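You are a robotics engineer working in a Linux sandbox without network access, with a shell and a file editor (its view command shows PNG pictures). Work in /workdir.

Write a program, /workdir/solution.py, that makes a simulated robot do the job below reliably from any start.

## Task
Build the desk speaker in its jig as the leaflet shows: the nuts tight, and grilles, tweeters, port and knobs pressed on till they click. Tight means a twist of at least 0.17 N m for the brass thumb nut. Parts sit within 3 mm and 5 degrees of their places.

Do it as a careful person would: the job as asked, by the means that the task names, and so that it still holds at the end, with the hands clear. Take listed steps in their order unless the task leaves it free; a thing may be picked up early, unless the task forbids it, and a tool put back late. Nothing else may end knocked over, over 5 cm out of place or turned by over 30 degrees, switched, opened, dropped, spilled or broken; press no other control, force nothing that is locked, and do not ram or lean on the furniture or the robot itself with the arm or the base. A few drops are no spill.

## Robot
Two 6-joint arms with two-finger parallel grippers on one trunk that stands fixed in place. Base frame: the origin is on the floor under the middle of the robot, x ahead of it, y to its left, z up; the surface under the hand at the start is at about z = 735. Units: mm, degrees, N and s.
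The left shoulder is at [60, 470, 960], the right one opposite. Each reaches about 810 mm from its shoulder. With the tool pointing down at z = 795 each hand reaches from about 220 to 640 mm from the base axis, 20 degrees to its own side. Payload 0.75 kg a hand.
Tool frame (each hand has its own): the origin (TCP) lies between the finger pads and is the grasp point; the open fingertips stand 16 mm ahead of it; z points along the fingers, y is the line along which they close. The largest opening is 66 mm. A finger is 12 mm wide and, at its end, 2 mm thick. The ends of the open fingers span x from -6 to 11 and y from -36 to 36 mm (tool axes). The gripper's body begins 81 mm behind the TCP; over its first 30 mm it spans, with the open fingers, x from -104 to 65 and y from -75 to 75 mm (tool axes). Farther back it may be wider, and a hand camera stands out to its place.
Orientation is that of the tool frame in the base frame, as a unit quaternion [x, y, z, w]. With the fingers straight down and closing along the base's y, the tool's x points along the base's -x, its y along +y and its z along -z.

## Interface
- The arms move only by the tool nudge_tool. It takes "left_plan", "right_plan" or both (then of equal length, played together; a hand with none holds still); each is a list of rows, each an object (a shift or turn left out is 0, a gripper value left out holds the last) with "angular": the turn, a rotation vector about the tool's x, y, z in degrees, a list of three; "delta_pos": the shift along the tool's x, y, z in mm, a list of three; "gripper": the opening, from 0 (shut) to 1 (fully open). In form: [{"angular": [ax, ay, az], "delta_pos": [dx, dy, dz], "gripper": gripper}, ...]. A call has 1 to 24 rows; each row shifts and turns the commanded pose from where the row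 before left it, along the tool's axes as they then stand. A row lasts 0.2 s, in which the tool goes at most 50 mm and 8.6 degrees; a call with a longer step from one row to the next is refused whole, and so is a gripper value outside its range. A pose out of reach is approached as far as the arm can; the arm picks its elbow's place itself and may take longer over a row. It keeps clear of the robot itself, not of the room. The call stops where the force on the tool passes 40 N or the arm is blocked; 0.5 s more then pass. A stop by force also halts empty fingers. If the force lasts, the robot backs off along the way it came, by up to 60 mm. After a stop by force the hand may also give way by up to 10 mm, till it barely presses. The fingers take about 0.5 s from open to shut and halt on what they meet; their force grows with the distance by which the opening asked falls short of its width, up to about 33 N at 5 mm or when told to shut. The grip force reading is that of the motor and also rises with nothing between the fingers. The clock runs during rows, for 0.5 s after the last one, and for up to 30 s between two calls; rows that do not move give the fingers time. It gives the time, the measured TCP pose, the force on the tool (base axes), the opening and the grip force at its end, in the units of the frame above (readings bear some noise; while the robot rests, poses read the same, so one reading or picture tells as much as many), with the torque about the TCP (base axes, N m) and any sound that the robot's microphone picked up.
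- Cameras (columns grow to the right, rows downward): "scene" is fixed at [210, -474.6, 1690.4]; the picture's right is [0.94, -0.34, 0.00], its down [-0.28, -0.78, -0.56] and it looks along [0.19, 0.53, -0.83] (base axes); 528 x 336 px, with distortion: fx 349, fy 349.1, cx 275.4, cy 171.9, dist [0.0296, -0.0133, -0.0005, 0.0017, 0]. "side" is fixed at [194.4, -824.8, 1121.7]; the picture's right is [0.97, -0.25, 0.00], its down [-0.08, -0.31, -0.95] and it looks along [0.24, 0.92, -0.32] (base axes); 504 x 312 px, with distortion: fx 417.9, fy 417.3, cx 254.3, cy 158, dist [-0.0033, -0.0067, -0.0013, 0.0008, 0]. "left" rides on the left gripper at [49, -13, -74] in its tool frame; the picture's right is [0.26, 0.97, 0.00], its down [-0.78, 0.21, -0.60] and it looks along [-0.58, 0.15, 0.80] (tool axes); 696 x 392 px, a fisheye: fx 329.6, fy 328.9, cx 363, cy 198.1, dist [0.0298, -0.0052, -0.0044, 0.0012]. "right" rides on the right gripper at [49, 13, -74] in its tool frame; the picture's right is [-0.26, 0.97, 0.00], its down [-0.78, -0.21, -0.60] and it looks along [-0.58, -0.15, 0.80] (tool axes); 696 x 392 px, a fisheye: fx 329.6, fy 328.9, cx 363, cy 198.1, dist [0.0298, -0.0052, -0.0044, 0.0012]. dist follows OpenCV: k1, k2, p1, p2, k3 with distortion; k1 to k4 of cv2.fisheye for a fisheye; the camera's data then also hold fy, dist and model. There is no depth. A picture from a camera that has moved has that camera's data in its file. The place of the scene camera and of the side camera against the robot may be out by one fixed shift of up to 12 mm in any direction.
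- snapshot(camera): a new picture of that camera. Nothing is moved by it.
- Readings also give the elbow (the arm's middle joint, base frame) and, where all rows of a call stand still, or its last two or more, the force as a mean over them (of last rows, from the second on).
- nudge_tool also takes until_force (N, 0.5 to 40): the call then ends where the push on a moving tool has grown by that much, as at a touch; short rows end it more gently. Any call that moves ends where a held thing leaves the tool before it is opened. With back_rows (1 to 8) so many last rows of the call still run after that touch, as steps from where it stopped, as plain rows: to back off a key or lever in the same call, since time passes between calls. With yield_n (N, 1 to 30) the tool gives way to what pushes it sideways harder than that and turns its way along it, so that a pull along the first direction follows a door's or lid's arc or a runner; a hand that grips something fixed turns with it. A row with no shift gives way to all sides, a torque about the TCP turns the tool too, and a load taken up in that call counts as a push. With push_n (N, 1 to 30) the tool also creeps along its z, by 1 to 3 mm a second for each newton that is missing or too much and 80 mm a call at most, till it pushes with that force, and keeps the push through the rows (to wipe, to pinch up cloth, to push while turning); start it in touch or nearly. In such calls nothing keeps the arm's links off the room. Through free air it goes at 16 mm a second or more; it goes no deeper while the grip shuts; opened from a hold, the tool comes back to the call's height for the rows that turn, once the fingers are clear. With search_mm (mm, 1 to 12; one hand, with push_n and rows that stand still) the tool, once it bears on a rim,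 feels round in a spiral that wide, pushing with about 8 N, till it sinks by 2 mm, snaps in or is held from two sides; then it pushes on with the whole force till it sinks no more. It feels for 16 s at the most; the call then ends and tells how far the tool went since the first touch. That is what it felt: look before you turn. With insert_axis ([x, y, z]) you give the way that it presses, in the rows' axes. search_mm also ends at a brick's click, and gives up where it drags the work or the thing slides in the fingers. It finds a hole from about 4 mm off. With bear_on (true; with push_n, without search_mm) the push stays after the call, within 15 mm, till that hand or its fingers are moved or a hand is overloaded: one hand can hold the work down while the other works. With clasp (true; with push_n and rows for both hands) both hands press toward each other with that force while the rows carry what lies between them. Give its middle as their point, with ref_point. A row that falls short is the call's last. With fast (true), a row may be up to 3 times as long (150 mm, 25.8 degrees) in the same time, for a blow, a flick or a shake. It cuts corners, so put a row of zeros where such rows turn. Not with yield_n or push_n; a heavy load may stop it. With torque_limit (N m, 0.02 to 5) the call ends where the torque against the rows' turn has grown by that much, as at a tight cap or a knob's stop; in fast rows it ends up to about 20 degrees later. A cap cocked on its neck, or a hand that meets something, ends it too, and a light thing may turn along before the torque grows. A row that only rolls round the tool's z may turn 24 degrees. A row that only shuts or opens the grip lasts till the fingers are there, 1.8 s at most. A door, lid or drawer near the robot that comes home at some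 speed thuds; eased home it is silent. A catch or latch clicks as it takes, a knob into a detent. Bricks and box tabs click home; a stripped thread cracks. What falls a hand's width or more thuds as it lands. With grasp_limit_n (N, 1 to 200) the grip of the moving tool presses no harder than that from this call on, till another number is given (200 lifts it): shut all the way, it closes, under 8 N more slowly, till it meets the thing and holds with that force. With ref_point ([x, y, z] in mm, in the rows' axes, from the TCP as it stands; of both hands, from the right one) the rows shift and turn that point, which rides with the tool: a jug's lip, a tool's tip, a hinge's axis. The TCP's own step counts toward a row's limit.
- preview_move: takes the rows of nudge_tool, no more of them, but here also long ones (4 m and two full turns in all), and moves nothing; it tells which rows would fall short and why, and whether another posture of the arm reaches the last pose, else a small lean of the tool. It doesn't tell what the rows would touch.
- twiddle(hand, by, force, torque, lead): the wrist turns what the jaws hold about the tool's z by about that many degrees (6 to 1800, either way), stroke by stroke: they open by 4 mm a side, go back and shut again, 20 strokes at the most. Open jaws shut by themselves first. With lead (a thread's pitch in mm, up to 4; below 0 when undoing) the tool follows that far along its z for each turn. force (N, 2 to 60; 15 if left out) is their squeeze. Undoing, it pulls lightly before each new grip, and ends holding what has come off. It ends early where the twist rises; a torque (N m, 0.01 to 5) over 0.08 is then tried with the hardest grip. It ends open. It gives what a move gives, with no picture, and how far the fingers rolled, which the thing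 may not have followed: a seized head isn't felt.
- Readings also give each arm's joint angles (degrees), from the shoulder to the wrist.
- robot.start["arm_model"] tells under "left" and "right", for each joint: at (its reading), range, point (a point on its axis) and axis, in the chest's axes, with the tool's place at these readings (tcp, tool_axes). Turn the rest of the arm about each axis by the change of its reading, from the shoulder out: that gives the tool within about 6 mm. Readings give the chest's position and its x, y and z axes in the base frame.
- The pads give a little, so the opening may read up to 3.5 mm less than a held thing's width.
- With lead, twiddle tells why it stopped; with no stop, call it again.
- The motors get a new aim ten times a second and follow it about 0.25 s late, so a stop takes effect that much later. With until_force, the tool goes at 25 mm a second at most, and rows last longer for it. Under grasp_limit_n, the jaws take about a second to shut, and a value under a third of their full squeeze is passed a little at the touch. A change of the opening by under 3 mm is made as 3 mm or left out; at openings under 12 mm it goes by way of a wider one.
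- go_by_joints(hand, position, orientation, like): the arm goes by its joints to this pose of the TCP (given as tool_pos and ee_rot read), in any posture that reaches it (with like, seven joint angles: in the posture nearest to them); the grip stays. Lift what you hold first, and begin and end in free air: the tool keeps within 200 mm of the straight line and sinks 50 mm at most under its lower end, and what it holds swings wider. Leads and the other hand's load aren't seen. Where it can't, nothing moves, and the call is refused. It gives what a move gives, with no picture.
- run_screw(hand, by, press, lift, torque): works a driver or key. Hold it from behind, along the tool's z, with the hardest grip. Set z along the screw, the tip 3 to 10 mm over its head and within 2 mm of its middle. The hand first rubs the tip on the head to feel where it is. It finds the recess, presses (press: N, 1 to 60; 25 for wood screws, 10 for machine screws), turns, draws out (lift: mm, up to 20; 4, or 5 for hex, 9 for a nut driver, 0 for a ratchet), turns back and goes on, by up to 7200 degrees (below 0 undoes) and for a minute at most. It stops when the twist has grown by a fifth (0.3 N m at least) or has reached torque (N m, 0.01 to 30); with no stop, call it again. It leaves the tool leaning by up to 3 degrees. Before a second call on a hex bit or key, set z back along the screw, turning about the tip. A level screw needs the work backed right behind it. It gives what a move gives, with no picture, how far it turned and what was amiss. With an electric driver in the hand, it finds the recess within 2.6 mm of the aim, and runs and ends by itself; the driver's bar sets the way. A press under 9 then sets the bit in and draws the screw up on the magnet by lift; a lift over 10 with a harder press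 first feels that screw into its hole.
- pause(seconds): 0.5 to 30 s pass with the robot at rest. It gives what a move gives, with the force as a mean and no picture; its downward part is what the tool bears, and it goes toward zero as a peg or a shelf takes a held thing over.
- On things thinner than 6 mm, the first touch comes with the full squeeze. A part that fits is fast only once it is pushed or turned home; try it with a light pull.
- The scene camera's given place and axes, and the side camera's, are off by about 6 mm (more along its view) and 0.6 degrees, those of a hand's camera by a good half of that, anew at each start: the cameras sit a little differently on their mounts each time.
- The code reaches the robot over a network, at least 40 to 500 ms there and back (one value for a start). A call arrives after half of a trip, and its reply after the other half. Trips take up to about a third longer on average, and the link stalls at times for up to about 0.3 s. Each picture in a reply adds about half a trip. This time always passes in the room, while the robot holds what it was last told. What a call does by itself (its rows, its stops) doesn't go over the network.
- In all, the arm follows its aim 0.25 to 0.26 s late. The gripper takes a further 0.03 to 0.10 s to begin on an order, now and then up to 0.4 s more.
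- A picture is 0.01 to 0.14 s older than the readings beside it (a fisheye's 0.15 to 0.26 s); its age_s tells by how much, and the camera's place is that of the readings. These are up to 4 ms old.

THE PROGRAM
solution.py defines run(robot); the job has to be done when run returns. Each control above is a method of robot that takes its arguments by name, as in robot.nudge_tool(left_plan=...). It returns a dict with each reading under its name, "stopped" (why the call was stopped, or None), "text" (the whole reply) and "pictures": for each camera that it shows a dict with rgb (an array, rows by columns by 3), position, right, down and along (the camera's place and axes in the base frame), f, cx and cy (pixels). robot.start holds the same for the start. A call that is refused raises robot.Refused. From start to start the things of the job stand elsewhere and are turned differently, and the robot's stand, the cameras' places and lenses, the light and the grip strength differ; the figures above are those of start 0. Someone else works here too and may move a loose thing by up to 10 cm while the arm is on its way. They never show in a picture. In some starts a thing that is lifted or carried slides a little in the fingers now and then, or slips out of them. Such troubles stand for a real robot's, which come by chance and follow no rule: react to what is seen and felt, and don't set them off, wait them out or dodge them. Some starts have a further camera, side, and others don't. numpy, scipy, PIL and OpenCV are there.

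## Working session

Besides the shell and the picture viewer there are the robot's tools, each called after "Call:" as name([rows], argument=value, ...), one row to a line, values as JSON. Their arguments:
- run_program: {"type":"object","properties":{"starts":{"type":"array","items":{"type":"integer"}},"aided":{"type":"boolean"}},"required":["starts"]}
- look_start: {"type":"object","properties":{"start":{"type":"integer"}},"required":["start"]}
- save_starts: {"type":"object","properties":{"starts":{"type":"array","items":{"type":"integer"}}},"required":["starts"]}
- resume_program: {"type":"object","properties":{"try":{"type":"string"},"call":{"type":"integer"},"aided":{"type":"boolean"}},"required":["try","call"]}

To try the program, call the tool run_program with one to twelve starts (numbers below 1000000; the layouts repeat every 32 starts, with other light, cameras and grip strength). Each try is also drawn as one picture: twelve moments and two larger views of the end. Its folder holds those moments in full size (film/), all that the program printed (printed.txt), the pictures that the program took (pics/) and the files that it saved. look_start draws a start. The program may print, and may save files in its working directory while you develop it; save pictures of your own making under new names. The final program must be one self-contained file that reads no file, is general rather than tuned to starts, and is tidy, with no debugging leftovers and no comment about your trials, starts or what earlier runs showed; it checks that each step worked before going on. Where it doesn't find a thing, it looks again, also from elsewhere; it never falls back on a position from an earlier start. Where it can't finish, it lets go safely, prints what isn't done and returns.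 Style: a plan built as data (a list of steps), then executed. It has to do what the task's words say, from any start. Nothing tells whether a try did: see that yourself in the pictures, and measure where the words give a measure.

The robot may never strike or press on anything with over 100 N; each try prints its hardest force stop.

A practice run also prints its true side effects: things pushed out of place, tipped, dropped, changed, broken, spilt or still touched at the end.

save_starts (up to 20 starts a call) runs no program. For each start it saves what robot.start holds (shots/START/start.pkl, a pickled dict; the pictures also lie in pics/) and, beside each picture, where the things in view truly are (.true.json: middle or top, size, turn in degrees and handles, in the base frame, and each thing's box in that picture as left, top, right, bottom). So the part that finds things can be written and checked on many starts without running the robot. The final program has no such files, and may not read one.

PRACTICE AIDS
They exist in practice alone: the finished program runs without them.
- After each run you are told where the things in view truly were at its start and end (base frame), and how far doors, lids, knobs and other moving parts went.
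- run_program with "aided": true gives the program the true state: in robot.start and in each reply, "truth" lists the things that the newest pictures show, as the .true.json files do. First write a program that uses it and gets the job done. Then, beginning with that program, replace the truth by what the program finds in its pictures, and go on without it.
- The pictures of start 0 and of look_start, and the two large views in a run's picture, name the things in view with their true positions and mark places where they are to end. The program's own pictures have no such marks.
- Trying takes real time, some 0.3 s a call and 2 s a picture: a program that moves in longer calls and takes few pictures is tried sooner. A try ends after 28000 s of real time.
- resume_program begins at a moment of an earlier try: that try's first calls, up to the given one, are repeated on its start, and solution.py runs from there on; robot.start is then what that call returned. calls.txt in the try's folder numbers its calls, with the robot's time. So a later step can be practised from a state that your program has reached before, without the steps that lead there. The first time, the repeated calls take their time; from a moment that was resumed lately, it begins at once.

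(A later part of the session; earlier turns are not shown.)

```bash
cd /workdir/src; cat l_work.py m_run.py
```

```text
# ---------------------------------------------------------------------------------------------
# Fixing the parts
# ---------------------------------------------------------------------------------------------

GRIP_PRESSES, TIP_PRESSES = (11, 17), (14, 22, 28, 33)
THREAD_LEAD, THREAD_BEGINS = 0.85, 6.1
STUD_AIMS = ((0, 0), (-1.2, 0), (1.2, 0), (0, 0), (0, 1.2), (0, -1.2))
FEATHER_SQUEEZE, FIRM_SQUEEZE = 1.5, 14  # under the first a nut gives way in the fingers
MOST_DRIFT = 2.5
IDLE_TWIST, BEARING_TWIST = 0.06, 0.1
# The twist is read with some scatter. A nut is tight once one reading has reached the first of these,
# or two have reached the second, and so on.
TIGHT_TWISTS = (0.35, 0.3, 0.27, 0.25, 0.23, 0.22, 0.21, 0.2)
SLOT_AIMS = (0, 2, -2, 4, -4)
FAR_END_LOW = pose(R=rot_y(1))  # pushed near its other end, a divider can't jam that way round
PAD_TOP, PAD_GAP = 23.5, 49.5
PAD_SLACKS, CRAMPED_SLACK = (0.9, 0.9, 1.0, 1.1, 1.2, 1.3, 1.5, 1.8, 2.2, 2.6), 3.0
SWEEP_SPEED = 6.0
MOST_TRIES, MOST_SWEEPS, MOST_MISSES = 12, 5, 3


def sits(kind, seat, T, slack, most_turn=5.0):
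    """Whether a part at T counts as in its seat, as far as one picture can tell."""
    twist = twist_between(seat, T, apply(seat, kind.middle))
    aside, turn, tilt = (np.linalg.norm(twist[axes]) for axes in ([0, 1], [3, 4, 5], [3, 4]))
    return aside < slack and abs(twist[2]) < 3.7 and turn < most_turn and np.radians(tilt) * kind.radius < 5


def cramping(hold):
    """How short of room, from 0 to 1, the fingers are beside a pad. Slanting ones are wider between the walls."""
    return np.clip((hold.pitch - 14) / 10, 0, 1)


def tight(twists):
    return any(twist >= least for twist, least in zip(sorted(twists, reverse=True), TIGHT_TWISTS))


class Builder(Handler):
    def set_down(self, part, step):
        self.see_held(self.arms.look(self.hold.side), part)
        target = self.bench.cabinet @ step.seat
        self.feed(target, -3.5, (4, 40))
        target = self.felt(target)
        self.let_go(part)
        part.T = target

    def tip_down(self, part, step):
        self.feed(self.bench.cabinet @ step.seat, -2.0, (4, 40))
        self.let_go(part)

    def sweep(self, part, step):
        """Lowers the amplifier into the lane and pushes along it, as long as the hand keeps up."""
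        arms, side, cabinet = self.arms, self.hold.side, self.bench.cabinet
        self.see_held(arms.look(side), part)
        if not self.feed(cabinet @ step.release, SWEEP_HEIGHT, (18, RIM + 20)):
            raise Trouble("it does not get down behind the cabinet")
        runs = np.linspace(0, step.length, int(step.length / SWEEP_SPEED) + 2)[1:]
        for stage in np.array_split(runs, len(runs) // 7 + 1):
            poses = [cabinet @ step.along(run, SWEEP_HEIGHT) for run in stage]
            ran = arms.play(Motion(arms, side).through([T @ self.hold.G for T in poses]).rest(1))
            lag = step.way * (poses[-1] - self.held)[1, 3]
            trace("sweep", stage[-1], twist_between(poses[-1], self.held, poses[-1][:3, 3]), arms.reply[side + "_force"])
            if not ran or lag > SWEEP_GAP:
                break
        self.carry(shifted(self.held, -SWEEP_GAP * step.way * cabinet[:3, 1]), 2 * CREEP, rest=0)
        arms.rise(side, 30)

    def find_seated(self, part, step, hold):
        """Looks at a part that has been let go. Gives its seat's pose and its own as they show."""
        part.T, hold.G = self.bench.cabinet @ step.seat, hold.planned
        seen = self.see_seated(self.look_over(part, hold), part, step.seat)
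        if seen is None:
            raise Lost("it is not in its seat")
        return seen

    def check(self, part, step, hold):
        if not sits(part.kind, *self.find_seated(part, step, hold), step.slack):
            raise Trouble("it sits askew")

    def leave(self, part, step):
        """Lets the part go, and makes sure that it sits in its seat."""
        hold = self.hold
        self.let_go(part)
        self.check(part, step, hold)

    def lay_in(self, part, step):
        self.insert(part, step)
        self.leave(part, step)

    def shift_pad(self, part, hold, T, aim):
        """Takes a pad that lies at T by its top, and lets it go again at an aim. Tells whether it got hold of it."""
        cramped = cramping(hold)
        centring = np.clip(np.degrees((T - aim)[1, 3] / (RIM - FLOOR - PAD_TOP)), -6, 6)
        hold.G = lifted(hold.planned, PAD_TOP + 0.5 * cramped - hold.grip.point[2])
        goal = turned(T @ hold.G, rot((rotvec(aim[:3, :3])[0] + cramped * centring, 0, 0)), apply(T @ hold.G, TIP))
        self.close_in(hold.side, lifted(goal, 14), PAD_GAP - 3 * cramped)
        if not self.grasp(part, hold, goal, 3 - 1.6 * cramped):
            return False
        with suppress(Lost):
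            self.arms.rise(hold.side, 4.5, CREEP)
            self.settle(lifted(aim, 4.5))
        self.let_go(part)
        return True

    def bed_down(self, part, step):
        """Lays a pad in. Nothing guides it, so it is shifted by its top till it lies true."""
        hold, lean, shifts = self.hold, pose(R=step.release[:3, :3]), 0
        aimed = self.insert(part, step)
        self.settle(aimed)
        view = self.arms.look(hold.side)
        self.see_held(view, part)
        host = self.see_host(view)
        if host and distance(host.T @ step.release, aimed) < 7:
            self.settle(shifted(aimed, (host.T @ step.release - aimed)[:3, 3] * (1, 1, 0)))
        self.let_go(part)
        allowance, moved = PAD.middle - apply(lean, PAD.middle), False  # a leaning pad lands under its middle
        for count, slack in enumerate(PAD_SLACKS):
            seat, T = self.find_seated(part, step, hold)
            if sits(PAD, seat, T, max(slack, CRAMPED_SLACK * cramping(hold)), 3.5):
                return
            if count - shifts > MOST_MISSES:
                break
            allowance -= moved * np.clip((T - seat)[:3, 3], -3, 3) * (1, 1, 0) / (shifts + 1.5)
            moved = self.shift_pad(part, hold, T, shifted(seat, allowance) @ lean)
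            shifts += moved
        self.check(part, step, hold)

    def enter_slots(self, part, step, aimed):
        """Gets a divider's ends into their slots, the near one first. Gives how many are in, and the seat's pose."""
        target = self.dip(part, step, aimed)
        if target is None:
            return 0, aimed
        if not self.feed(target, step.entry - 17):
            return 1, target
        self.see_swing(self.arms.look(self.hold.side), part, target @ inv(step.seat))
        far_end = apply(inv(target) @ self.held, -step.slant.corner)
        trace("far end", far_end)
        return 1 + (far_end[2] < step.entry - 9), target

    def slide_in(self, part, step):
        """Slides a divider down its slots. After a catch it is levelled anew, and aimed otherwise."""
        hold, catches = self.hold, [0, 0]
        for _ in range(2 * len(SLOT_AIMS) - 1):
            aimed = self.line_up(part, step)
            near, far = (SLOT_AIMS[count % len(SLOT_AIMS)] for count in catches)
            swing = rot_z(np.degrees(far / part.kind.size[0]))
            aim = turned(pose((-1.5 * (catches[1] % 2), near, 0)), swing, step.slant.corner)
            ends, target = self.enter_slots(part, step, aimed @ aim)
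            if ends == 2:
                self.work_down(part.kind, target @ FAR_END_LOW, -2.0, 8, (8, step.entry - 22))
                trace("slide from", self.height_over(target))
                return self.leave(part, step)
            catches[ends] += 1
            trace("catches", catches)
            self.back_out(aimed, step)
            self.square(part)
            self.travel(hold.side, step.approach(self.bench.cabinet) @ hold.G, part)
        raise Trouble("it does not go in")

    def push_on_rim(self, part, side, top, corner):
        """Presses with a corner of the fingertips, from a pose of the hand. Tells whether something snapped."""
        arms, snaps = self.arms, self.arms.snaps
        self.close_in(side, lifted(top, 5), part.kind.rim)
        arms.go(side, lifted(top, -2.5), CREEP, rest=1)
        trace("on top", twist_between(top, arms.tool(side), apply(top, corner)), arms.width(side))
        if arms.snaps == snaps:
            arms.press(side, TIP_PRESSES, corner)
        arms.rise(side, 15)
        return arms.snaps > snaps

    def click_in(self, part, step):
        """Pushes the part home in the grip, or else with the fingertips on its rim, toward where that stands higher."""
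        arms, hold, snaps = self.arms, self.hold, self.arms.snaps
        self.insert(part, step)
        R, middle = arms.tool(hold.side)[:3, :3], apply(self.held, part.kind.level * UP)
        corner = TIP + np.array([TIP_HALF_WIDTH * np.clip(-R[2, 0] / 0.1, -1, 1), 0, 0])
        if arms.snaps == snaps:
            arms.press(hold.side, GRIP_PRESSES, self.foot)
        self.let_go(part)
        if arms.snaps > snaps:
            return
        for count in range(3):
            seat, T = self.find_seated(part, step, hold)
            if count == 2 or distance(seat, T) > 6 or (T - seat)[2, 3] > step.entry - 2:
                break
            along = unit(R[:, 0] * (1, 1, 0))
            high = np.clip(-50 * (T - seat)[:3, 2] @ along, -6, 6) * along
            if self.push_on_rim(part, hold.side, pose(middle + high - R @ corner, R), corner):
                return
        raise Trouble("it does not click")

    def swing(self, motion, T, start, end):
        """Adds the rows that turn the hand clockwise about a nut at T, from one angle to another."""
        def path(s):
            return T @ upright(0, 0, 0, -start - s * (end - start)) @ self.hold.G
        return motion.through(sum(paced(path, TRAVEL, 22 - 0.2 * abs(self.hold.pitch)), []))

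    def stroke(self, T, start, squeeze):
        """Turns the nut at T from an angle to the stroke's end. Gives its axis as it draws the hand aside, or None."""
        arms, side, before = self.arms, self.hold.side, self.held
        across = unit(arms.tool(side)[:3, 1] * (1, 1, 0))
        motion = self.swing(Motion(arms, side, True).grip(0), T, start, self.hold.stroke)
        ran = arms.play(motion.rest(2), grasp_limit_n=squeeze)
        drawn, along, turn = (self.held - before)[:3, 3], np.cross(across, UP), np.radians(self.hold.stroke)
        trace("stroke", (T - self.bench.cabinet)[2, 3] - FACE, arms.twist(side), drawn, arms.width(side))
        if not ran or start or self.missed:
            return None
        off = drawn @ along / (1 - np.cos(turn))
        return before[:3, 3] + off * along + (drawn @ across - off * np.sin(turn)) * across

    def set_on_stud(self, step, target):
        """Sinks the nut straight on its stud in a feather grip, so that the cabinet is not jolted."""
        arms, side = self.arms, self.hold.side
        arms.unload(side)
        self.settle(lifted(target, step.entry + 4))
        arms.squeeze(side, FEATHER_SQUEEZE)
        if arms.anchored[side]:
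            heights = np.linspace(self.height_over(target), 4.5, 5)[1:]
            arms.play(Motion(arms, side).through([lifted(target, height) @ self.hold.G for height in heights]).rest(2))
        trace("feed", twist_between(target, self.held, target[:3, 3]), arms.width(side))

    def stays_on(self):
        """Draws the fingers up in their feather grip. Tells whether the nut stays behind."""
        arms, side = self.arms, self.hold.side
        start, width = arms.tool(side), arms.width(side)
        arms.rise(side, 20, 2 * CREEP, rest=4)
        trace("pulled", (arms.tool(side) - start)[:3, 3], width, arms.width(side))
        return self.missed or arms.width(side) < width - 3 or (arms.tool(side) - start)[2, 3] < 12

    def regrip(self, T, angle):
        """Opens the fingers and turns them back round the nut, by way of the free air after a stop or a miss."""
        arms, side, opening = self.arms, self.hold.side, self.hold.grip.width + PICK_SLACK
        if arms.anchored[side] and not self.missed:
            arms.play(self.swing(Motion(arms, side, True).grip(opening), T, angle, 0).rest(2))
            if arms.anchored[side] and abs(self.height_over(T)) < 3.5:
                return
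        arms.play(Motion(arms, side).grip(opening))
        arms.rise(side, 20 - self.height_over(T))
        arms.anchor(side, anew=True)
        self.carry(lifted(T, 20), TRAVEL)
        self.carry(T, 2 * CREEP, rest=3)

    def tighten(self, T, idle):
        """Turns the nut on by small steps in the hardest grip, as long as it may be bearing and the fingers stay on it.

        idle: the twist that the wrist reads on a free nut. Gives the angle, and the twists beyond that."""
        arms, side, stroke = self.arms, self.hold.side, self.hold.stroke
        for squeeze in (NUT.squeeze, FULL_SQUEEZE):
            arms.squeeze(side, squeeze)
        angle, twists, gripped = 0.0, [0.0], self.held
        while arms.anchored[side] and angle < (stroke if max(twists) > BEARING_TWIST else min(50, stroke)):
            angle += 4 if twists[-1] > BEARING_TWIST else 10
            if arms.play(Motion(arms, side).to(T @ upright(0, 0, 0, -angle) @ self.hold.G).rest(1)) and not self.missed:
                twists.append(arms.twist(side) - idle)
            trace("tighten", angle, arms.twist(side) - idle, twist_between(T, self.held, T[:3, 3]), arms.width(side))
            gripped = self.held if angle <= 10 else gripped
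            slipping = max(twists) > BEARING_TWIST and distance(self.held, gripped) > MOST_DRIFT
            if self.missed or tight(twists) or slipping:
                break
        return angle, twists

    def nut_rise(self, part, seat, missed):
        """How much higher than thought the nut stands on its stud, as far as one picture is to be believed."""
        seen = self.see_seated(self.arms.look(self.hold.side), part, seat)
        if distance(*seen) > 7 if seen else missed:
            self.let_go(part)
            raise Lost("it has fallen off its stud")
        return 0.7 * (seen[1] - seen[0])[2, 3] if seen else 0

    def run_down(self, part, step, seat, height):
        """Turns the nut down stroke by stroke in a light grip. Near the end each stroke begins by tightening."""
        arms, hold, side, stroke = self.arms, self.hold, self.hold.side, self.hold.stroke
        hold.G, angle, idle, twists, axes = hold.planned, 0, [IDLE_TWIST], [], []
        for count in range(5000 // stroke + 6):
            felt = np.median([axis for axis in axes if axis is not None] or [seat[:3, 3]], axis=0)
            aside = np.clip((felt - seat[:3, 3]) * min(1, stroke / 180), -MOST_DRIFT, MOST_DRIFT)
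            centred, missed = shifted(seat, aside * (1, 1, 0)), self.missed
            trace("centred", (centred - seat)[:2, 3])
            self.regrip(lifted(centred, height), angle)
            if missed or count % (450 // stroke) == 0:
                height += self.nut_rise(part, lifted(step.seat, height), missed)
            T, angle, latest = lifted(centred, np.clip(height, 0, step.entry)), 0, [0.0]
            if height < 2 or count * stroke > 2600 or missed:
                angle, latest = self.tighten(T, np.median(idle))
            twists += latest
            if tight(twists):
                return self.let_go(part)
            if angle < stroke and arms.anchored[side] and not self.missed and max(latest) < 1.6 * BEARING_TWIST:
                axes.append(self.stroke(T, angle, FIRM_SQUEEZE if angle else NUT.squeeze))
                idle += [arms.twist(side)] * (axes[-1] is not None)
                angle = stroke
            height = max(0, height - THREAD_LEAD * angle / 360)
        self.let_go(part)
        raise Trouble("it does not get tight")

    def facing(self, step):
        """How far into its stroke the hand has the most of the cabinet before its camera."""
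        seat = self.bench.cabinet @ step.seat
        x, y, _ = (self.bench.cabinet - seat)[:3, 3]
        off = yaw_and_tilt(seat @ self.hold.planned)[0] - np.degrees(np.arctan2(y, x))
        return min(range(0, self.hold.stroke + 1, NUT.period), key=lambda angle: max(abs(wrap(off - angle)), 30))

    def screw_on(self, part, step):
        """Starts the nut on its stud, aiming a little otherwise as long as it comes off again, and runs it down."""
        arms, hold, side = self.arms, self.hold, self.hold.side
        turn = upright(0, 0, 0, -self.facing(step))
        start = Step(NUT, step.seat @ turn, step.entry, hover=step.hover)
        for count in range(3):
            self.carry(start.approach(self.bench.cabinet), TRAVEL, rest=3)
            seat = self.line_up(part, start) @ inv(turn)
            along, across = STUD_AIMS[(count + len(self.bench.awkward)) % len(STUD_AIMS)]
            aside = unit(arms.tool(side)[:3, 1] * (1, 1, 0))
            self.set_on_stud(step, shifted(seat @ turn, along * np.cross(aside, UP) + across * aside))
            if self.stays_on():
                arms.play(Motion(arms, side).grip(hold.grip.width + PICK_SLACK))
                arms.anchored[side] = False
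                return self.run_down(part, step, seat, THREAD_BEGINS - 0.5)
            arms.squeeze(side, NUT.squeeze)
            arms.gripped[side] = arms.width(side)
            arms.anchor(side)
        raise Trouble("it does not get on its stud")

    def resume(self, part, step):
        """Goes on with a nut that stands on its stud already."""
        planner = Planner(self.bench, part)
        holds = planner.giving(planner.holds, step)
        if not holds:
            raise Trouble("the nut is out of reach")
        hold = min(holds, key=lambda hold: holds[hold][0])
        hold.G = hold.planned = holds[hold][1] @ hold.G
        seat, T = self.find_seated(part, step, hold)
        self.close_in(hold.side, lifted(seat, 30) @ hold.G, hold.grip.width + PICK_SLACK)
        host, self.hold = self.see_host(self.arms.look(hold.side), part), hold
        seat, height = host.T @ step.seat if host else seat, np.clip((T - seat)[2, 3], 0, THREAD_BEGINS)
        self.carry(lifted(seat, height), 2 * CREEP)
        self.run_down(part, step, seat, height)

    def choose(self, step, parts):
        """The part that suits a step best, and its first carry."""
        seat = self.bench.cabinet @ step.seat
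        part, leg = min(((part, Planner(self.bench, part).first_leg(step)) for part in parts),
                        key=lambda pair: pair[1].cost + distance(pair[0].T, seat) / 300)
        if leg.hold: trace("LEG", step.kind.name, leg.cost, leg.step.finish, leg.hold.side, leg.hold.pitch, leg.hold.stroke, part.T[:3, 3],
              yaw_and_tilt(part.T @ leg.first_turn @ leg.hold.G)[0], (self.bench.cabinet @ leg.step.seat)[:3, 3],
              yaw_and_tilt(self.bench.cabinet @ leg.step.release @ leg.last_turn @ leg.hold.G)[0])
        return part, leg

    def put_back(self, part, T):
        """Takes the held part back to where it was picked up."""
        self.travel(self.hold.side, lifted(T, 25) @ self.hold.planned, part)
        self.see_held(self.arms.look(self.hold.side), part)
        tipped = twist_between(T, self.held, T[:3, 3])[3:] * part.kind.round
        self.work_down(part.kind, turned(T, rot(tipped / 2), T[:3, 3]), -3.5, 7)
        self.let_go(part)
        part.T = T

    def put_down(self):
        """Lowers what a hand may still hold till it rests, and lets it go there."""
        if self.hold:
            self.feed(shifted(self.held, -self.height_over(upright(0, 0, TABLE)) * UP), -3.5)
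            hold, self.hold = self.hold, None
            self.open_and_rise(hold.side, hold.grip.width + RELEASE_SLACK, 40)

    def attempt(self, part, leg):
        """One carry. A part that doesn't go in, or has served as a tool, is put back."""
        if leg.hold is None:
            raise Lost("it is out of reach")
        self.pick(part, leg)
        source = part.T @ inv(leg.last_turn)
        try:
            self.travel(leg.hold.side, leg.step.approach(self.bench.cabinet) @ leg.hold.G, part)
            getattr(self, leg.step.finish)(part, leg.step)
        except Lost:
            raise
        except Trouble:
            if self.hold:
                self.bench.awkward.append(self.bench.cabinet @ leg.step.release @ leg.hold.planned)
                self.put_back(part, source)
            raise
        if self.hold:
            self.put_back(part, source)

    def recover(self, part, kind):
        """Finds a part again that is no longer where, or how, it was thought to be."""
        near = (self.held if self.hold else part.T)[:3, 3]
        if self.hold and self.arms.gripped[self.hold.side]:
            with suppress(Lost):
                self.put_down()
        self.hold = None
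        self.bench.parts.remove(part)
        return self.look_for(kind, near)

    def perform(self, step):
        """Does a step, trying again with the same part where something goes wrong. Gives the part."""
        parts, self.bench.awkward = self.bench.loose(step.kind) or [self.look_for(step.kind)], []
        for _ in range(MOST_TRIES):
            part, leg = self.choose(step, parts)
            lost = part.kind is not step.kind
            try:
                if part.kind is NUT and distance(part.T, self.bench.cabinet @ step.seat) < 9:
                    self.resume(part, step)
                    return part
                self.attempt(part, leg)
                if leg.step is step:
                    return part
            except Trouble as trouble:
                trace("LOST" if isinstance(trouble, Lost) else "TROUBLE", step.kind.name, trouble)
                lost = lost or isinstance(trouble, Lost) or self.hold
            parts = [self.recover(part, step.kind) if lost else part]
        raise Trouble(f"the {step.kind.name} could not be brought to its place")

    def prepare(self, plan):
        """Bares the battery, and sweeps out what lies behind the cabinet, where the fingers would not get at them."""
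        bench = self.bench
        if step := uncovering(bench):
            self.perform(step)
            bench.find_parts([self.look_along(side) for side in SIDES])
        for _ in range(MOST_SWEEPS):
            step = best_sweep(bench, plan)
            if step is None:
                break
            trace("SWEEP", step.way, yaw_of(step.seat), step.seat[:2, 3], step.length, [(part.kind.name, T[:2, 3].round().tolist()) for part, T in step.loads.items()])
            self.perform(step)
            bench.parts = [part for part in bench.parts if part not in step.loads]
            bench.find_parts([self.look_along(side) for side in SIDES])
        self.bench.awkward = []

    def fit(self, step):
        self.bench.mark_fitted(self.perform(step), step.seat)

    def withdraw(self):
        """Takes both hands clear."""
        with suppress(Trouble):
            self.put_down()
        for side in SIDES:
            with suppress(Trouble):
                self.travel(side, parking(side), rest=0)


# ---------------------------------------------------------------------------------------------
# The plan, in the leaflet's order
# ---------------------------------------------------------------------------------------------

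# The fingers have room beside the battery only while they lean away from the near wall.
LEANING = Slant((18.5, 0, 0), (0, 15, 0), (-0.7, 0, 0))
# A pad is let fall the last bit, from a hand that leans away from the divider.
PAD_RELEASES = {s: Slant((0, 0, 0), (-4 * s, 0, 0), (0, -0.5 * s, 12)) for s in SIGNS}
TO_THE_WALL = [(1, 0.5), (1, 0), (1, -0.2), (0.85, -0.2), (0.7, -0.3)]
BATTERY_CORNER = Slant((18.5, 33, 0), (-4, 0, 0), (-2, -3, 0), 5,
                       TO_THE_WALL + [(0.55, -0.4), (0.4, -0.5), (0.2, -0.5), (0, -0.5)])
# A divider's far end swings to and fro as it comes down, to find its slot.
DIVIDER_CORNER = Slant((-60.4, 0, 0), (0, -8, 0), (2.5, 0, 0), 11,
                       TO_THE_WALL + [(0.6 - 0.6 * row / 16, -0.6, 2 * np.sin(row * np.pi / 4)) for row in range(17)])

PLAN = [
    Step(BATTERY, (-26, 0, FLOOR), 7.5, "lay_in", release=LEANING, slant=BATTERY_CORNER, hover=(0, 0, 28)),
    Step(AMPLIFIER, (31, 0, FLOOR), 9.0, "lay_in", hover=(-3, 0, 28)),
    Step(DIVIDER, (0, -42, FLOOR), 61.0, "slide_in", slant=DIVIDER_CORNER, stop=(0, 42, FLOOR)),
    Step(DIVIDER, (0, 42, FLOOR), 61.0, "slide_in", slant=DIVIDER_CORNER),
    *[Step(PAD, (-0.4, 84.5 * s, FLOOR), 49.0, "bed_down", release=PAD_RELEASES[s]) for s in (-1, 1)],
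    Step(BAFFLE, (0, 0, RIM), 20.0, "lay_in", hover=(36, 45, 28), slack=8),
    *[Step(NUT, (x, y, FACE), 8.3, "screw_on", hover=(0, 0, 22)) for x, y in STUDS],
    *[Step(DRIVER, (-18, y, FACE - 21), 21.0, "lay_in") for y in (78, -78)],
    *[Step(GRILLE, (-18, y, FACE), 9.0, "click_in") for y in (78, -78)],
    Step(PORT, (-26, 0, FACE - 35.4), 35.4, "click_in"),
    *[Step(TWEETER, (38, y, FACE - 10.5), 10.5, "click_in") for y in (78, -78)],
    *[Step(KNOB, (39, y, FACE + 1), 13.0, "click_in") for y in (16, -16)],
]


def run(robot):
    builder, left = Builder(robot), list(PLAN)
    try:
        builder.survey()
        builder.prepare(PLAN)
        while left:
            builder.fit(left[0])
            left.pop(0)
    except Trouble as trouble:
        print(f"Stopped: {trouble}. Not fitted: {', '.join(step.kind.name for step in left)}.")
    builder.withdraw()
```

```bash
cd /workdir/src; cat k_hand.py h_bench.py
```

```text
# ---------------------------------------------------------------------------------------------
# Taking a part, and feeling it into its seat
# ---------------------------------------------------------------------------------------------

CAUGHT = 2.4  # a part that stays this far above where it was sent has caught on something
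SCRUB_FORCE, SCRUB_DRAG = 2.6, 2.0
WALL_FORCE = 0.35
LONGEST_DESCENT = 24.0  # of the open fingers, before it is checked that nothing is in their way
PRESSED_IN = 1.8  # by this much the readings take a hand to be too low after it has pressed
MOST_PIVOT = 10.0  # of a round part between the fingers
SETTLE_SLACKS = (0.55, 0.55, 0.55, 0.6, 0.7, 0.9, 1.2)
LANES = (0, 1.5, 0, -1.5, -3, -1, 1, 3, 1, -2)


class Handler(Scout):
    @property
    def held(self):
        """The pose of the held part."""
        return self.arms.tool(self.hold.side) @ inv(self.hold.G)

    @property
    def foot(self):
        """The middle of the held part's underside, in tool axes."""
        return inv(self.hold.G)[:3, 3]

    @property
    def missed(self):
        """Whether the fingers have shut on nothing."""
        return self.arms.width(self.hold.side) < 0.6 * self.hold.grip.width

    @property
    def tipped(self):
        """Whether a round part has turned between the fingers, or shows so much deeper in them as it then does."""
        hold = self.hold
        return angle_between(hold.G, hold.planned) > MOST_PIVOT or (inv(hold.planned) - inv(hold.G))[2, 3] > 6

    def height_over(self, T):
        return (self.held - T)[2, 3]

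    def felt(self, target):
        """The target, shifted level to under the held part."""
        return shifted(target, (self.held - target)[:3, 3] * (1, 1, 0))

    def carry(self, T, speed, rest=2):
        """Takes the held part to a pose. Tells whether nothing stopped it."""
        return self.arms.go(self.hold.side, T @ self.hold.G, speed, rest=rest)

    def settle(self, T):
        """Brings the held part over a pose more closely than one move does."""
        lead = np.zeros(3)
        for slack in SETTLE_SLACKS:
            ran = self.carry(shifted(T, lead), CREEP)
            miss = (T - self.held)[:3, 3] * (1, 1, 0)
            trace("settle", twist_between(T, self.held, T[:3, 3]))
            if not ran or np.linalg.norm(miss) < slack:
                return
            lead = np.clip(lead + 0.4 * miss, -4, 4)

    def grasp(self, part, hold, goal, most_short=4.0):
        """Brings the open fingers down to a pose and shuts them on the part. Tells whether they hold it."""
        arms, kind, side, width = self.arms, part.kind, hold.side, hold.grip.width
        clear = (arms.tool(side) - goal)[2, 3]
        for height in np.linspace(clear, 0, int(clear / LONGEST_DESCENT) + 2)[1:]:
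            arms.go(side, lifted(goal, height), 2 * CREEP, rest=2)
            miss = (inv(lifted(goal, height)) @ arms.tool(side))[:3, 3]
            trace("down", miss)
            if -miss[2] > (6 if height else most_short):
                arms.rise(side, clear - height + 7)
                return False
        if kind.round and np.linalg.norm(miss[::2]) > 2.5:
            arms.go(side, goal @ pose(-0.4 * miss * (1, 0, 1)), CREEP, rest=2)
            miss = (inv(goal) @ arms.tool(side))[:3, 3]
            trace("down again", miss)
        arms.squeeze(side, kind.squeeze)
        trace("shut", arms.width(side), arms.reply[side + "_grip_force"], (inv(goal) @ arms.tool(side))[:3, 3])
        if not 0.6 * width < arms.width(side) < width + 3:
            self.open_and_rise(side, max(width, arms.width(side)) + RELEASE_SLACK, clear + 7)
            return False
        self.hold, hold.G = hold, hold.G @ pose(miss * (1, 0, 1))
        arms.load[side], arms.gripped[side] = (kind.weight, apply(inv(hold.G), kind.middle)), arms.width(side)
        return True

    def pick(self, part, leg):
        arms, hold, kind, side = self.arms, leg.hold, part.kind, leg.hold.side
        part.T, arms.anchored[side] = part.T @ leg.first_turn, False
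        self.bench.awkward.append(part.T @ hold.G)
        found = self.sight(self.look_over(part, hold), part, 30, 6.0)
        if found:
            self.close_in(side, lifted(part.T @ hold.G, kind.height - hold.grip.point[2] + 8),
                          hold.grip.width + PICK_SLACK)
            found = not (kind.round or kind.tilt) or self.sight(arms.look(side), part, 10, 2.0)
        if not (found and self.grasp(part, hold, part.T @ hold.G)):
            raise Lost("the fingers did not get hold of it" if found else "it is not where it was")
        self.bench.awkward.pop()
        hold.G, hold.planned = leg.last_turn @ hold.G, leg.last_turn @ hold.planned
        arms.rise(side, 25)

    def open_and_rise(self, side, opening, height):
        """Eases off whatever the hand bears, opens it and lifts it clear."""
        arms = self.arms
        arms.unload(side)
        here = arms.tool(side)
        motion = Motion(arms, side).to(here).rest(1).grip(opening)
        arms.play(motion.through(sum(paced(arms.path(side, here, lifted(here, height)), GENTLE), [])))

    def let_go(self, part):
        hold, part.T, self.hold = self.hold, self.held, None
        top = max(part.T[2, 3] + part.kind.height, self.bench.relief(part).top_under(part.T[:3, 3]))
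        self.open_and_rise(hold.side, hold.grip.width + RELEASE_SLACK,
                           top + 10 - apply(self.arms.tool(hold.side), TIP)[2])

    def feed(self, target, floor, free=()):
        """Lowers the held part by steps to a height over a pose, with long ones through the free heights.

        Tells whether it got there without catching."""
        while True:
            height = self.height_over(target)
            stride = min(14, height - free[0]) if free and free[0] + 4.5 < height < free[1] else 4.5
            height = max(floor, height - stride)
            ran = self.carry(lifted(target, height), max(CREEP, stride / 2))
            trace("feed", height, twist_between(target, self.held, target[:3, 3]))
            if not ran or self.height_over(target) > height + CAUGHT:
                return False
            if height == floor:
                return True

    def rubbing(self, target, radius, lanes):
        """Rubs the held part about on what it has caught on. Gives lane by lane how far it has sunk.

        The arm is stiff only toward its shoulder, so the strokes go that way while their lane drifts aside."""
        side, caught = self.hold.side, self.height_over(target)
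        if not self.arms.anchored[side]:
            return
        leaning = Motion(self.arms, side).to(lifted(target, caught) @ self.hold.G, -SCRUB_FORCE * UP, self.foot)
        self.arms.play(leaning.rest(2))
        trace("lean", twist_between(target, self.held, target[:3, 3]))
        yield caught - self.height_over(target)
        out = unit((target[:3, 3] - SHOULDER[side]) * (1, 1, 0))
        aside = np.cross(UP, out)
        lane, bias = (self.held - target)[:3, 3] @ aside, 0.0
        for count, goal in enumerate(lanes):
            motion = Motion(self.arms, side)
            turn = upright(0, 0, 0, np.degrees(1.2 / radius) * np.sin(2.4 * count) if radius else 0)
            for row in range(9):
                way = (-1) ** (count + row // 3)
                swing = way * (2 * (row % 3) - 1) / 3 * (1.6 + 0.12 * count)
                T = shifted(target, swing * out + (bias + lane + (goal - lane) * (row + 1) / 9) * aside + caught * UP)
                motion.to(T @ turn @ self.hold.G, way * SCRUB_DRAG * out - SCRUB_FORCE * UP, self.foot)
            if not (self.arms.anchored[side] and self.arms.play(motion)):
                return
            offset = (self.held - target)[:3, 3]
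            trace("scrub", goal, offset @ aside, offset @ out, offset[2], twist_between(target, self.held, target[:3, 3])[3:])
            yield caught - offset[2]
            lane, bias = goal, np.clip(bias + 0.6 * (goal - offset @ aside), -4, 4)

    def work_down(self, kind, target, floor, enough, free=(), entry=0):
        """Feeds the held part down, rubbing it about where it catches above the height that is enough.

        Gives the pose that it then is over, or None where it doesn't go on.
        A round part that is past its entry is rubbed only a little, as that tips it."""
        aimed = target
        for _ in range(6):
            if self.feed(target, floor, free) or self.height_over(target) <= enough:
                return target
            count = 0 if kind is DIVIDER else 4 if kind.round and self.height_over(target) < entry - 2.5 else len(LANES)
            lanes = self.rubbing((aimed + target) / 2, 0 if kind.round else kind.radius, LANES[:count])
            if not any(sinking > 2 for sinking in lanes):
                return self.felt(target) if self.height_over(target) <= enough else None
            target = self.felt(target)
        return None

    def line_up(self, part, step):
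        """Brings the held part to just over its first touch. Gives the pose that it is to be let go at, as seen."""
        seen = None
        for _ in range(4):
            view = self.arms.look(self.hold.side)
            shown = self.see_held(view, part)
            if part.kind.round and (shown < 0.2 or self.tipped):
                raise Trouble("it has tipped between the fingers")
            fit = self.see_host(view)
            if fit and (seen is None or fit.count > seen.count / 2):
                seen = fit
            if seen is None:
                raise Trouble("the cabinet does not show")
            ready = lifted(seen.T @ step.release @ step.slant.pose(), step.entry + 6)
            miss = twist_between(self.held, ready, ready[:3, 3])
            trace("line up", miss)
            if np.linalg.norm(miss[:2]) < 3 and -8 < miss[2] < 2.5 and np.linalg.norm(miss[3:]) < 2.0:
                break
            self.carry(ready, GENTLE, rest=3)
        return seen.T @ step.release

    def dip(self, part, step, target):
        """Puts the part's lowest corner in, brings that up to the walls, and rights the part about it.

        Gives the seat's pose as felt, or None where the corner doesn't go in."""
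        slant, depth = step.slant, step.entry - step.slant.depth
        if slant is SQUARE:
            return target
        if self.work_down(part.kind, target @ slant.pose(), depth, depth + CAUGHT) is None:
            return None
        off_wall = unit(target[:3, :3] @ slant.shift)
        aside = np.cross(UP, off_wall)
        target = shifted(target, apply(self.held - target @ slant.pose(), slant.corner) @ aside * aside)
        trace("corner in", twist_between(target @ slant.pose(), self.held, apply(target, slant.corner) + depth * UP))
        poses = [lifted(target @ slant.pose(*shares), depth) @ self.hold.G for shares in slant.righting]
        self.arms.play(Motion(self.arms, self.hold.side).through(poses, -WALL_FORCE * off_wall, self.foot).rest(2))
        trace("dipped", twist_between(target, self.held, target[:3, 3] + depth * UP))
        return self.felt(target)

    def insert(self, part, step):
        """Works the held part down into its seat, with a new look for each try. Gives the seat's pose as seen."""
        for _ in range(3):
            aimed = self.line_up(part, step)
            target = self.dip(part, step, aimed)
            if target is not None:
                target = self.work_down(part.kind, target, -2.0, min(7.5, 0.58 * step.entry), (8, step.entry - 7),
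                                        step.entry)
            if target is not None:
                return aimed
            self.back_out(aimed, step)
        raise Trouble("it does not go in")

    def back_out(self, target, step):
        self.arms.rise(self.hold.side, step.entry + 12 - self.height_over(target), 2 * CREEP, rest=3)
        self.arms.anchor(self.hold.side)

    def square(self, part):
        """Levels a divider in the grip, and feels how far it stands out, by pressing its edge on the end wall."""
        hold, side = self.hold, self.hold.side
        hold.G = turned(hold.G, hold.planned[:3, :3] @ hold.G[:3, :3].T, apply(hold.G, PINCH))
        wall = self.bench.cabinet @ pose((0, MIRROR[side] * END_WALL, RIM))
        self.travel(side, lifted(wall, 18) @ hold.G, part)
        self.feed(wall, -16.0, (6, 30))
        self.arms.press(side, (9,), PINCH, 8 * wall[:3, 0])
        trace("squared", twist_between(wall, self.held, wall[:3, 3]))
        if abs(self.height_over(wall)) < 18:
            hold.G = lifted(hold.G, self.height_over(wall) + PRESSED_IN)
        self.arms.rise(side, 20)

# ---------------------------------------------------------------------------------------------
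# The bench: what lies where
# ---------------------------------------------------------------------------------------------

CABINET_REGION = ((300, 700), (-250, 320))
KIT_REGION = ((-250, 170), (-545, 520))  # from the cabinet; another job's things lie beyond
CABINET_TOP = ((-70, 70), (-140, 140))
STANDS_BEGIN, TRUNK_FRONT = 165.0, 185.0
# In the order in which they are looked for: how many the kit has, and the least quality of a sighting.
KIT = {BAFFLE: (1, 0.42), GRILLE: (2, 0.42), TWEETER: (2, 0.45), NUT: (4, 0.5), KNOB: (2, 0.45), BATTERY: (1, 0.3),
       PORT: (1, 0.52), DRIVER: (2, 0.45), AMPLIFIER: (1, 0.4), FULL_RACK: (1, 0.35), PAD: (2, 0.45)}
# The tilts at which the round parts may come to lie after a fall.
TOPPLED = {kind: [ToppledKind(kind, tilt) for tilt in (*tilts, 180)] for kind, *tilts in (
    (NUT, 90), (DRIVER, 65), (GRILLE, 90), (TWEETER, 66, 95), (PORT, 81), (KNOB, 90))}


class Part:
    def __init__(self, kind, T):
        self.kind, self.T, self.fitted = kind, T, False


def covers(shape, T, point, margin):
    """Whether a point lies within a margin of a shape's footprint."""
    local = apply(inv(T), point)[:2]
    if not len(shape.boxes):
        return np.linalg.norm(local) < shape.high[0] + margin
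    return bool(np.all((local > shape.low[:2] - margin) & (local < shape.high[:2] + margin)))


def quality(view, kind, fit, others):
    return fit.share * likeness(view, kind.shape, fit.T, others)


def sightings(view, kind, region, others, foot=None, taken=()):
    """The poses at which a picture shows a part of this kind, each with its quality."""
    def free(T):
        return not any(covers(shape, U, T[:3, 3], 0.6 * min(kind.size) / 2) for shape, U in taken)

    found = []
    for _, T in candidates(view, kind, region, kind.foot if foot is None else foot, free=free):
        leeway = [5, 5, 1.5, 0.3, 0.3, 0.01 if kind.round else 6]
        fits = [view.search(kind.shape, U, leeway, None, 20, others) if kind.shape.plain
                else view.fit(kind.shape, U, leeway, None, others, (4, 3, 2))
                for U in (T @ upright(0, 0, 0, yaw) for yaw in range(0, kind.period, 90))]
        found.append(max(((quality(view, kind, fit, others), fit.T) for fit in fits), key=lambda pair: pair[0]))
    return found


def fallen_sightings(view, kind, place, others):
    """How well a round part, standing or toppled, matches the picture about a place: quality, kind and pose."""
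    found = []
    radius = 2 * int(np.clip(0.3 * kind.radius * view.focal[0] / np.linalg.norm(place[:3, 3] - view.eye), 7, 20))
    for lying in (kind, *TOPPLED[kind]):
        starts = [place @ upright(0, 0, 0, yaw) for yaw in range(0, 1 if lying.round else 360, 15)]
        starts.sort(key=lambda T: -max([score for score, *_ in view.best_shifts(lying.shape, T, radius, others)],
                                       default=0))
        for T in starts[:4]:
            leeway = [12, 12, 1.5, 0.3, 0.3, 0.01 if lying.round else 10]
            fit = view.search(lying.shape, T, leeway, None, radius, others)
            found.append((quality(view, lying, fit, others), lying, fit.T))
    return found


def way_up(view, T):
    """A nut's two ends look much alike, so it counts as standing only where that fits the picture far better."""
    standing, upturned = (view.search(kind.shape, T, [2, 2, 2.5, 0.5, 0.5, 0.01], apply(T, NUT.middle), 10).share
                          for kind in (NUT, TOPPLED[NUT][-1]))
    trace("way up", standing, upturned)
    return TOPPLED[NUT][-1] if upturned > 0.77 * standing else NUT


def best_places(found, least, apart):
    """Joins the sightings of one thing. Those that several pictures agree on come first."""
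    places = []
    for score, T in sorted(found, key=lambda pair: -pair[0]):
        twin = next((place for place in places if distance(place[1], T) < apart), None)
        if twin is not None:
            twin[0].append(score)
        elif score > least:
            places.append(([score], T))
    places.sort(key=lambda place: -place[0][0] - 0.3 * sum(place[0][1:2]))
    trace("places", [(np.round(scores[:3], 2).tolist(), T[:2, 3].round().tolist()) for scores, T in places])
    return [T for _, T in places]


class Bench:
    def __init__(self, calibration):
        self.calibration, self.parts, self.fixtures, self.host = calibration, [], [], CABINET.shape
        self.awkward = []  # the tool's poses at which the step in hand has failed

    @property
    def cabinet(self):
        return self.calibration.cabinet()

    def loose(self, kind):
        return [part for part in self.parts if part.kind is kind and not part.fitted]

    def lacking(self):
        return [kind for kind, (count, _) in KIT.items()
                if len(self.loose(DIVIDER if kind is FULL_RACK else kind)) < count]

    def others(self, *without):
        """The parts as pairs of shape and pose."""
        return [(part.kind.shape, part.T) for part in self.parts if part not in without]

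    def things(self, *without):
        return [(self.host, self.cabinet), *self.others(*without)]

    def mark_fitted(self, part, seat):
        """Once the baffle is on, it and what it covers count as the cabinet."""
        part.fitted, part.T = True, self.cabinet @ seat
        if part.kind is BAFFLE:
            self.host, self.parts = CLOSED_CABINET, [part for part in self.parts if not part.fitted]

    def foreseen(self, part, plan):
        """The bench as it will be when a part's turn comes, if it is the last of its kind."""
        bench = Bench(self.calibration)
        bench.fixtures = self.fixtures
        bench.parts = [Part(other.kind, other.T) for other in self.parts if other is not part]
        for step in plan:
            if bench.loose(step.kind):
                bench.mark_fitted(bench.loose(step.kind)[0], step.seat)
            elif step.kind is part.kind:
                break
        return bench

    def region(self):
        return np.array(KIT_REGION) + self.cabinet[:2, 3:]

    def find_cabinet(self, views):
        fits = [(view.search(CABINET.shape, T, [12, 12, 12, 4, 4, 4], view.eye, 16), view) for view in views
                for _, T in candidates(view, CABINET, CABINET_REGION, yaws=np.arange(-30, 31, 3), most=3)]
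        fit, view = max(fits, key=lambda pair: pair[0].share * min(pair[0].count, 400), default=(Fit(None), None))
        trace("cabinet", fit.share, fit.count)
        if fit.share < 0.62 or fit.count < 200:
            return False
        self.calibration.x[24:] = *fit.T[:2, 3], yaw_of(fit.T)
        self.calibration.learn(view.side, view.q, inv(view.T) @ fit.T, fit.information)
        return True

    def calibrate(self, views):
        """Learns the arms' errors from where the empty cabinet shows in the pictures."""
        for view in sorted(views, key=lambda view: np.linalg.norm(view.eye - self.cabinet[:3, 3])):
            view.recalibrate(self.calibration)
            fit = view.search(CABINET.shape, self.cabinet, [12, 12, 12, 4, 4, 4], view.eye, 50)
            trace("calibrate", view.side, fit.share, fit.count, twist_between(self.cabinet, fit.T, view.eye))
            if fit.share > 0.55 and fit.count > 100:
                self.calibration.learn(view.side, view.q, inv(view.T) @ fit.T, fit.information)

    def find_parts(self, views):
        """Adds the parts that are still lacking, as far as the pictures show them."""
        for view in views:
            view.recalibrate(self.calibration)
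        for kind in self.lacking():
            least = KIT[kind][1]
            region, things = self.region(), self.things()
            if kind.foot > TABLE or kind is PAD:
                region[0, 1] -= 45
            found = [pair for view in views
                     for pair in sightings(view, kind, region, things, taken=things + self.fixtures)]
            trace("kind", kind.name)
            for T in best_places(found, least, max(14, 0.4 * min(kind.size))):
                if kind in self.lacking() and not any(
                        covers(kind.shape, part.T, T[:3, 3], 12) for part in self.loose(kind)):
                    self.add(kind, upright(*T[:2, 3], kind.foot, yaw_of(T)))

    def strays(self, view, kind, near, reach):
        """What the picture shows of a kind about a place: on the table, on its stand, or in or on the cabinet."""
        things, found = self.things(), []
        inner = CABINET_FOOT + (FACE if self.host is CLOSED_CABINET else FLOOR)
        for foot in {TABLE, kind.foot, inner}:
            bounds = self.cabinet[:2, 3:] + CABINET_TOP if foot == inner else self.region()
            region = np.clip(near[:2, None] + (-reach, reach), *np.hsplit(bounds, 2))
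            known = things[foot == inner:] + self.fixtures * (foot == TABLE)
            seen = [(score, kind, T) for score, T in sightings(view, kind, region, things, foot, known)]
            for place in odd_places(view, kind, region, foot, known + [(JIG, self.cabinet)]) if kind in TOPPLED else ():
                seen += fallen_sightings(view, kind, place, things)
            found += [triple for triple in seen
                      if covers(self.host, self.cabinet, triple[2][:3, 3], 0) == (foot == inner)]
        return [(score * (0.9 + 0.25 * max(0, pattern_match(view, lying.shape, T, things)) + 0.05 * (lying is kind)),
                 lying, T) for score, lying, T in found]

    def find_stray(self, view, kind, near, reach):
        """The best of the strays and its quality, which is the less the more often the fingers have missed there."""
        found = [(score * 0.85 ** sum(distance(T, U) < 40 for U in self.awkward), Part(lying, levelled(T)))
                 for score, lying, T in self.strays(view, kind, near, reach)]
        trace("strays", [(round(float(score), 2), part.kind.tilt, part.T[:3, 3].round().tolist()) for score, part in sorted(found, key=lambda pair: -pair[0])[:4]])
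        score, part = max(found, key=lambda pair: pair[0], default=(0, None))
        if part and kind is NUT and part.kind.round:
            part.kind = way_up(view, part.T)
        return score, part

    def add(self, kind, T):
        if kind is FULL_RACK:
            self.fixtures.append((RACK, T))
            self.parts += [Part(DIVIDER, T @ pose((0, y, 0))) for y in RACK_SLOTS]
        else:
            self.fixtures += [(REST, T)] if kind is BAFFLE else []
            self.parts.append(Part(kind, T))

    def relief(self, *without):
        return Relief(self.things(*without) + self.fixtures + [(JIG, self.cabinet)], self.cabinet[0, 3] + STANDS_BEGIN)


class Relief:
    """A map of the heights of the things on the bench, as they are and grown by some margins."""

    CORNER, CELLS = np.array([100, -800]), (750, 1600)
    MARGINS, PENALTIES = (0, 2, 5, 11), np.array([20.0, 3.0, 1.2, 0.5])
    DEEPEST = 8.0  # the hand is somewhat slimmer than its points

    def __init__(self, things, stands):
        self.stands = stands
        heights = np.full(self.CELLS[::-1], TABLE - 1, np.float32)
        tops = [(apply(T, size[5] * UP)[2], self._outline(kind, size, T))
                for shape, T in things for kind, size, _, _ in shape.solids]
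        for top, outline in sorted(tops, key=lambda pair: pair[0]):
            cv2.fillConvexPoly(heights, np.rint(16 * (outline - self.CORNER)).astype(np.int32), float(top), shift=4)
        self.heights = np.array([cv2.dilate(heights, cv2.getStructuringElement(cv2.MORPH_ELLIPSE, (2 * m + 1,) * 2))
                                 for m in self.MARGINS])

    @staticmethod
    def _outline(kind, size, T):
        if kind == "box":
            return apply(T, size[[[0, 1, 5], [3, 1, 5], [3, 4, 5], [0, 4, 5]]])[:, :2]
        angle = np.linspace(0, 2 * np.pi, 20, False)
        return apply(T, size[[0, 1, 5]] + size[3] * np.c_[np.cos(angle), np.sin(angle), 0 * angle])[:, :2]

    def depths(self, points):
        """How far the points lie below the surface at the most, for each margin."""
        cells = np.clip(np.rint(points[:, :2] - self.CORNER).astype(int), 0, np.array(self.CELLS) - 1)
        return (self.heights[:, cells[:, 1], cells[:, 0]] - points[:, 2]).max(1)

    def top_under(self, point):
        """The height of the highest thing within a hand's breadth of a point."""
        about = np.array([(x, y, 0) for x in (-40, 0, 40) for y in (-40, 0, 40)])
        return float(self.depths(point * (1, 1, 0) + about)[-1])

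    def overreach(self, points):
        """How far the points reach into where the leaflet and the other stands may be."""
        high = points[points[:, 2] > TABLE + 30]
        return (high[:, 0] - self.stands - np.minimum(0.3 * (high[:, 2] - TABLE), 35)).max(initial=0)

    def penalty(self, points):
        """What it counts against a pose that its points come near things, the stands or the trunk."""
        depths, near = self.depths(points), 0.08 * max(0, TRUNK_FRONT - points[:, 0].min())
        if depths[0] > self.DEEPEST:
            return np.inf
        return self.PENALTIES @ np.clip(depths / 8, 0, 5) ** 0.5 + 0.15 * self.overreach(points) + near
```

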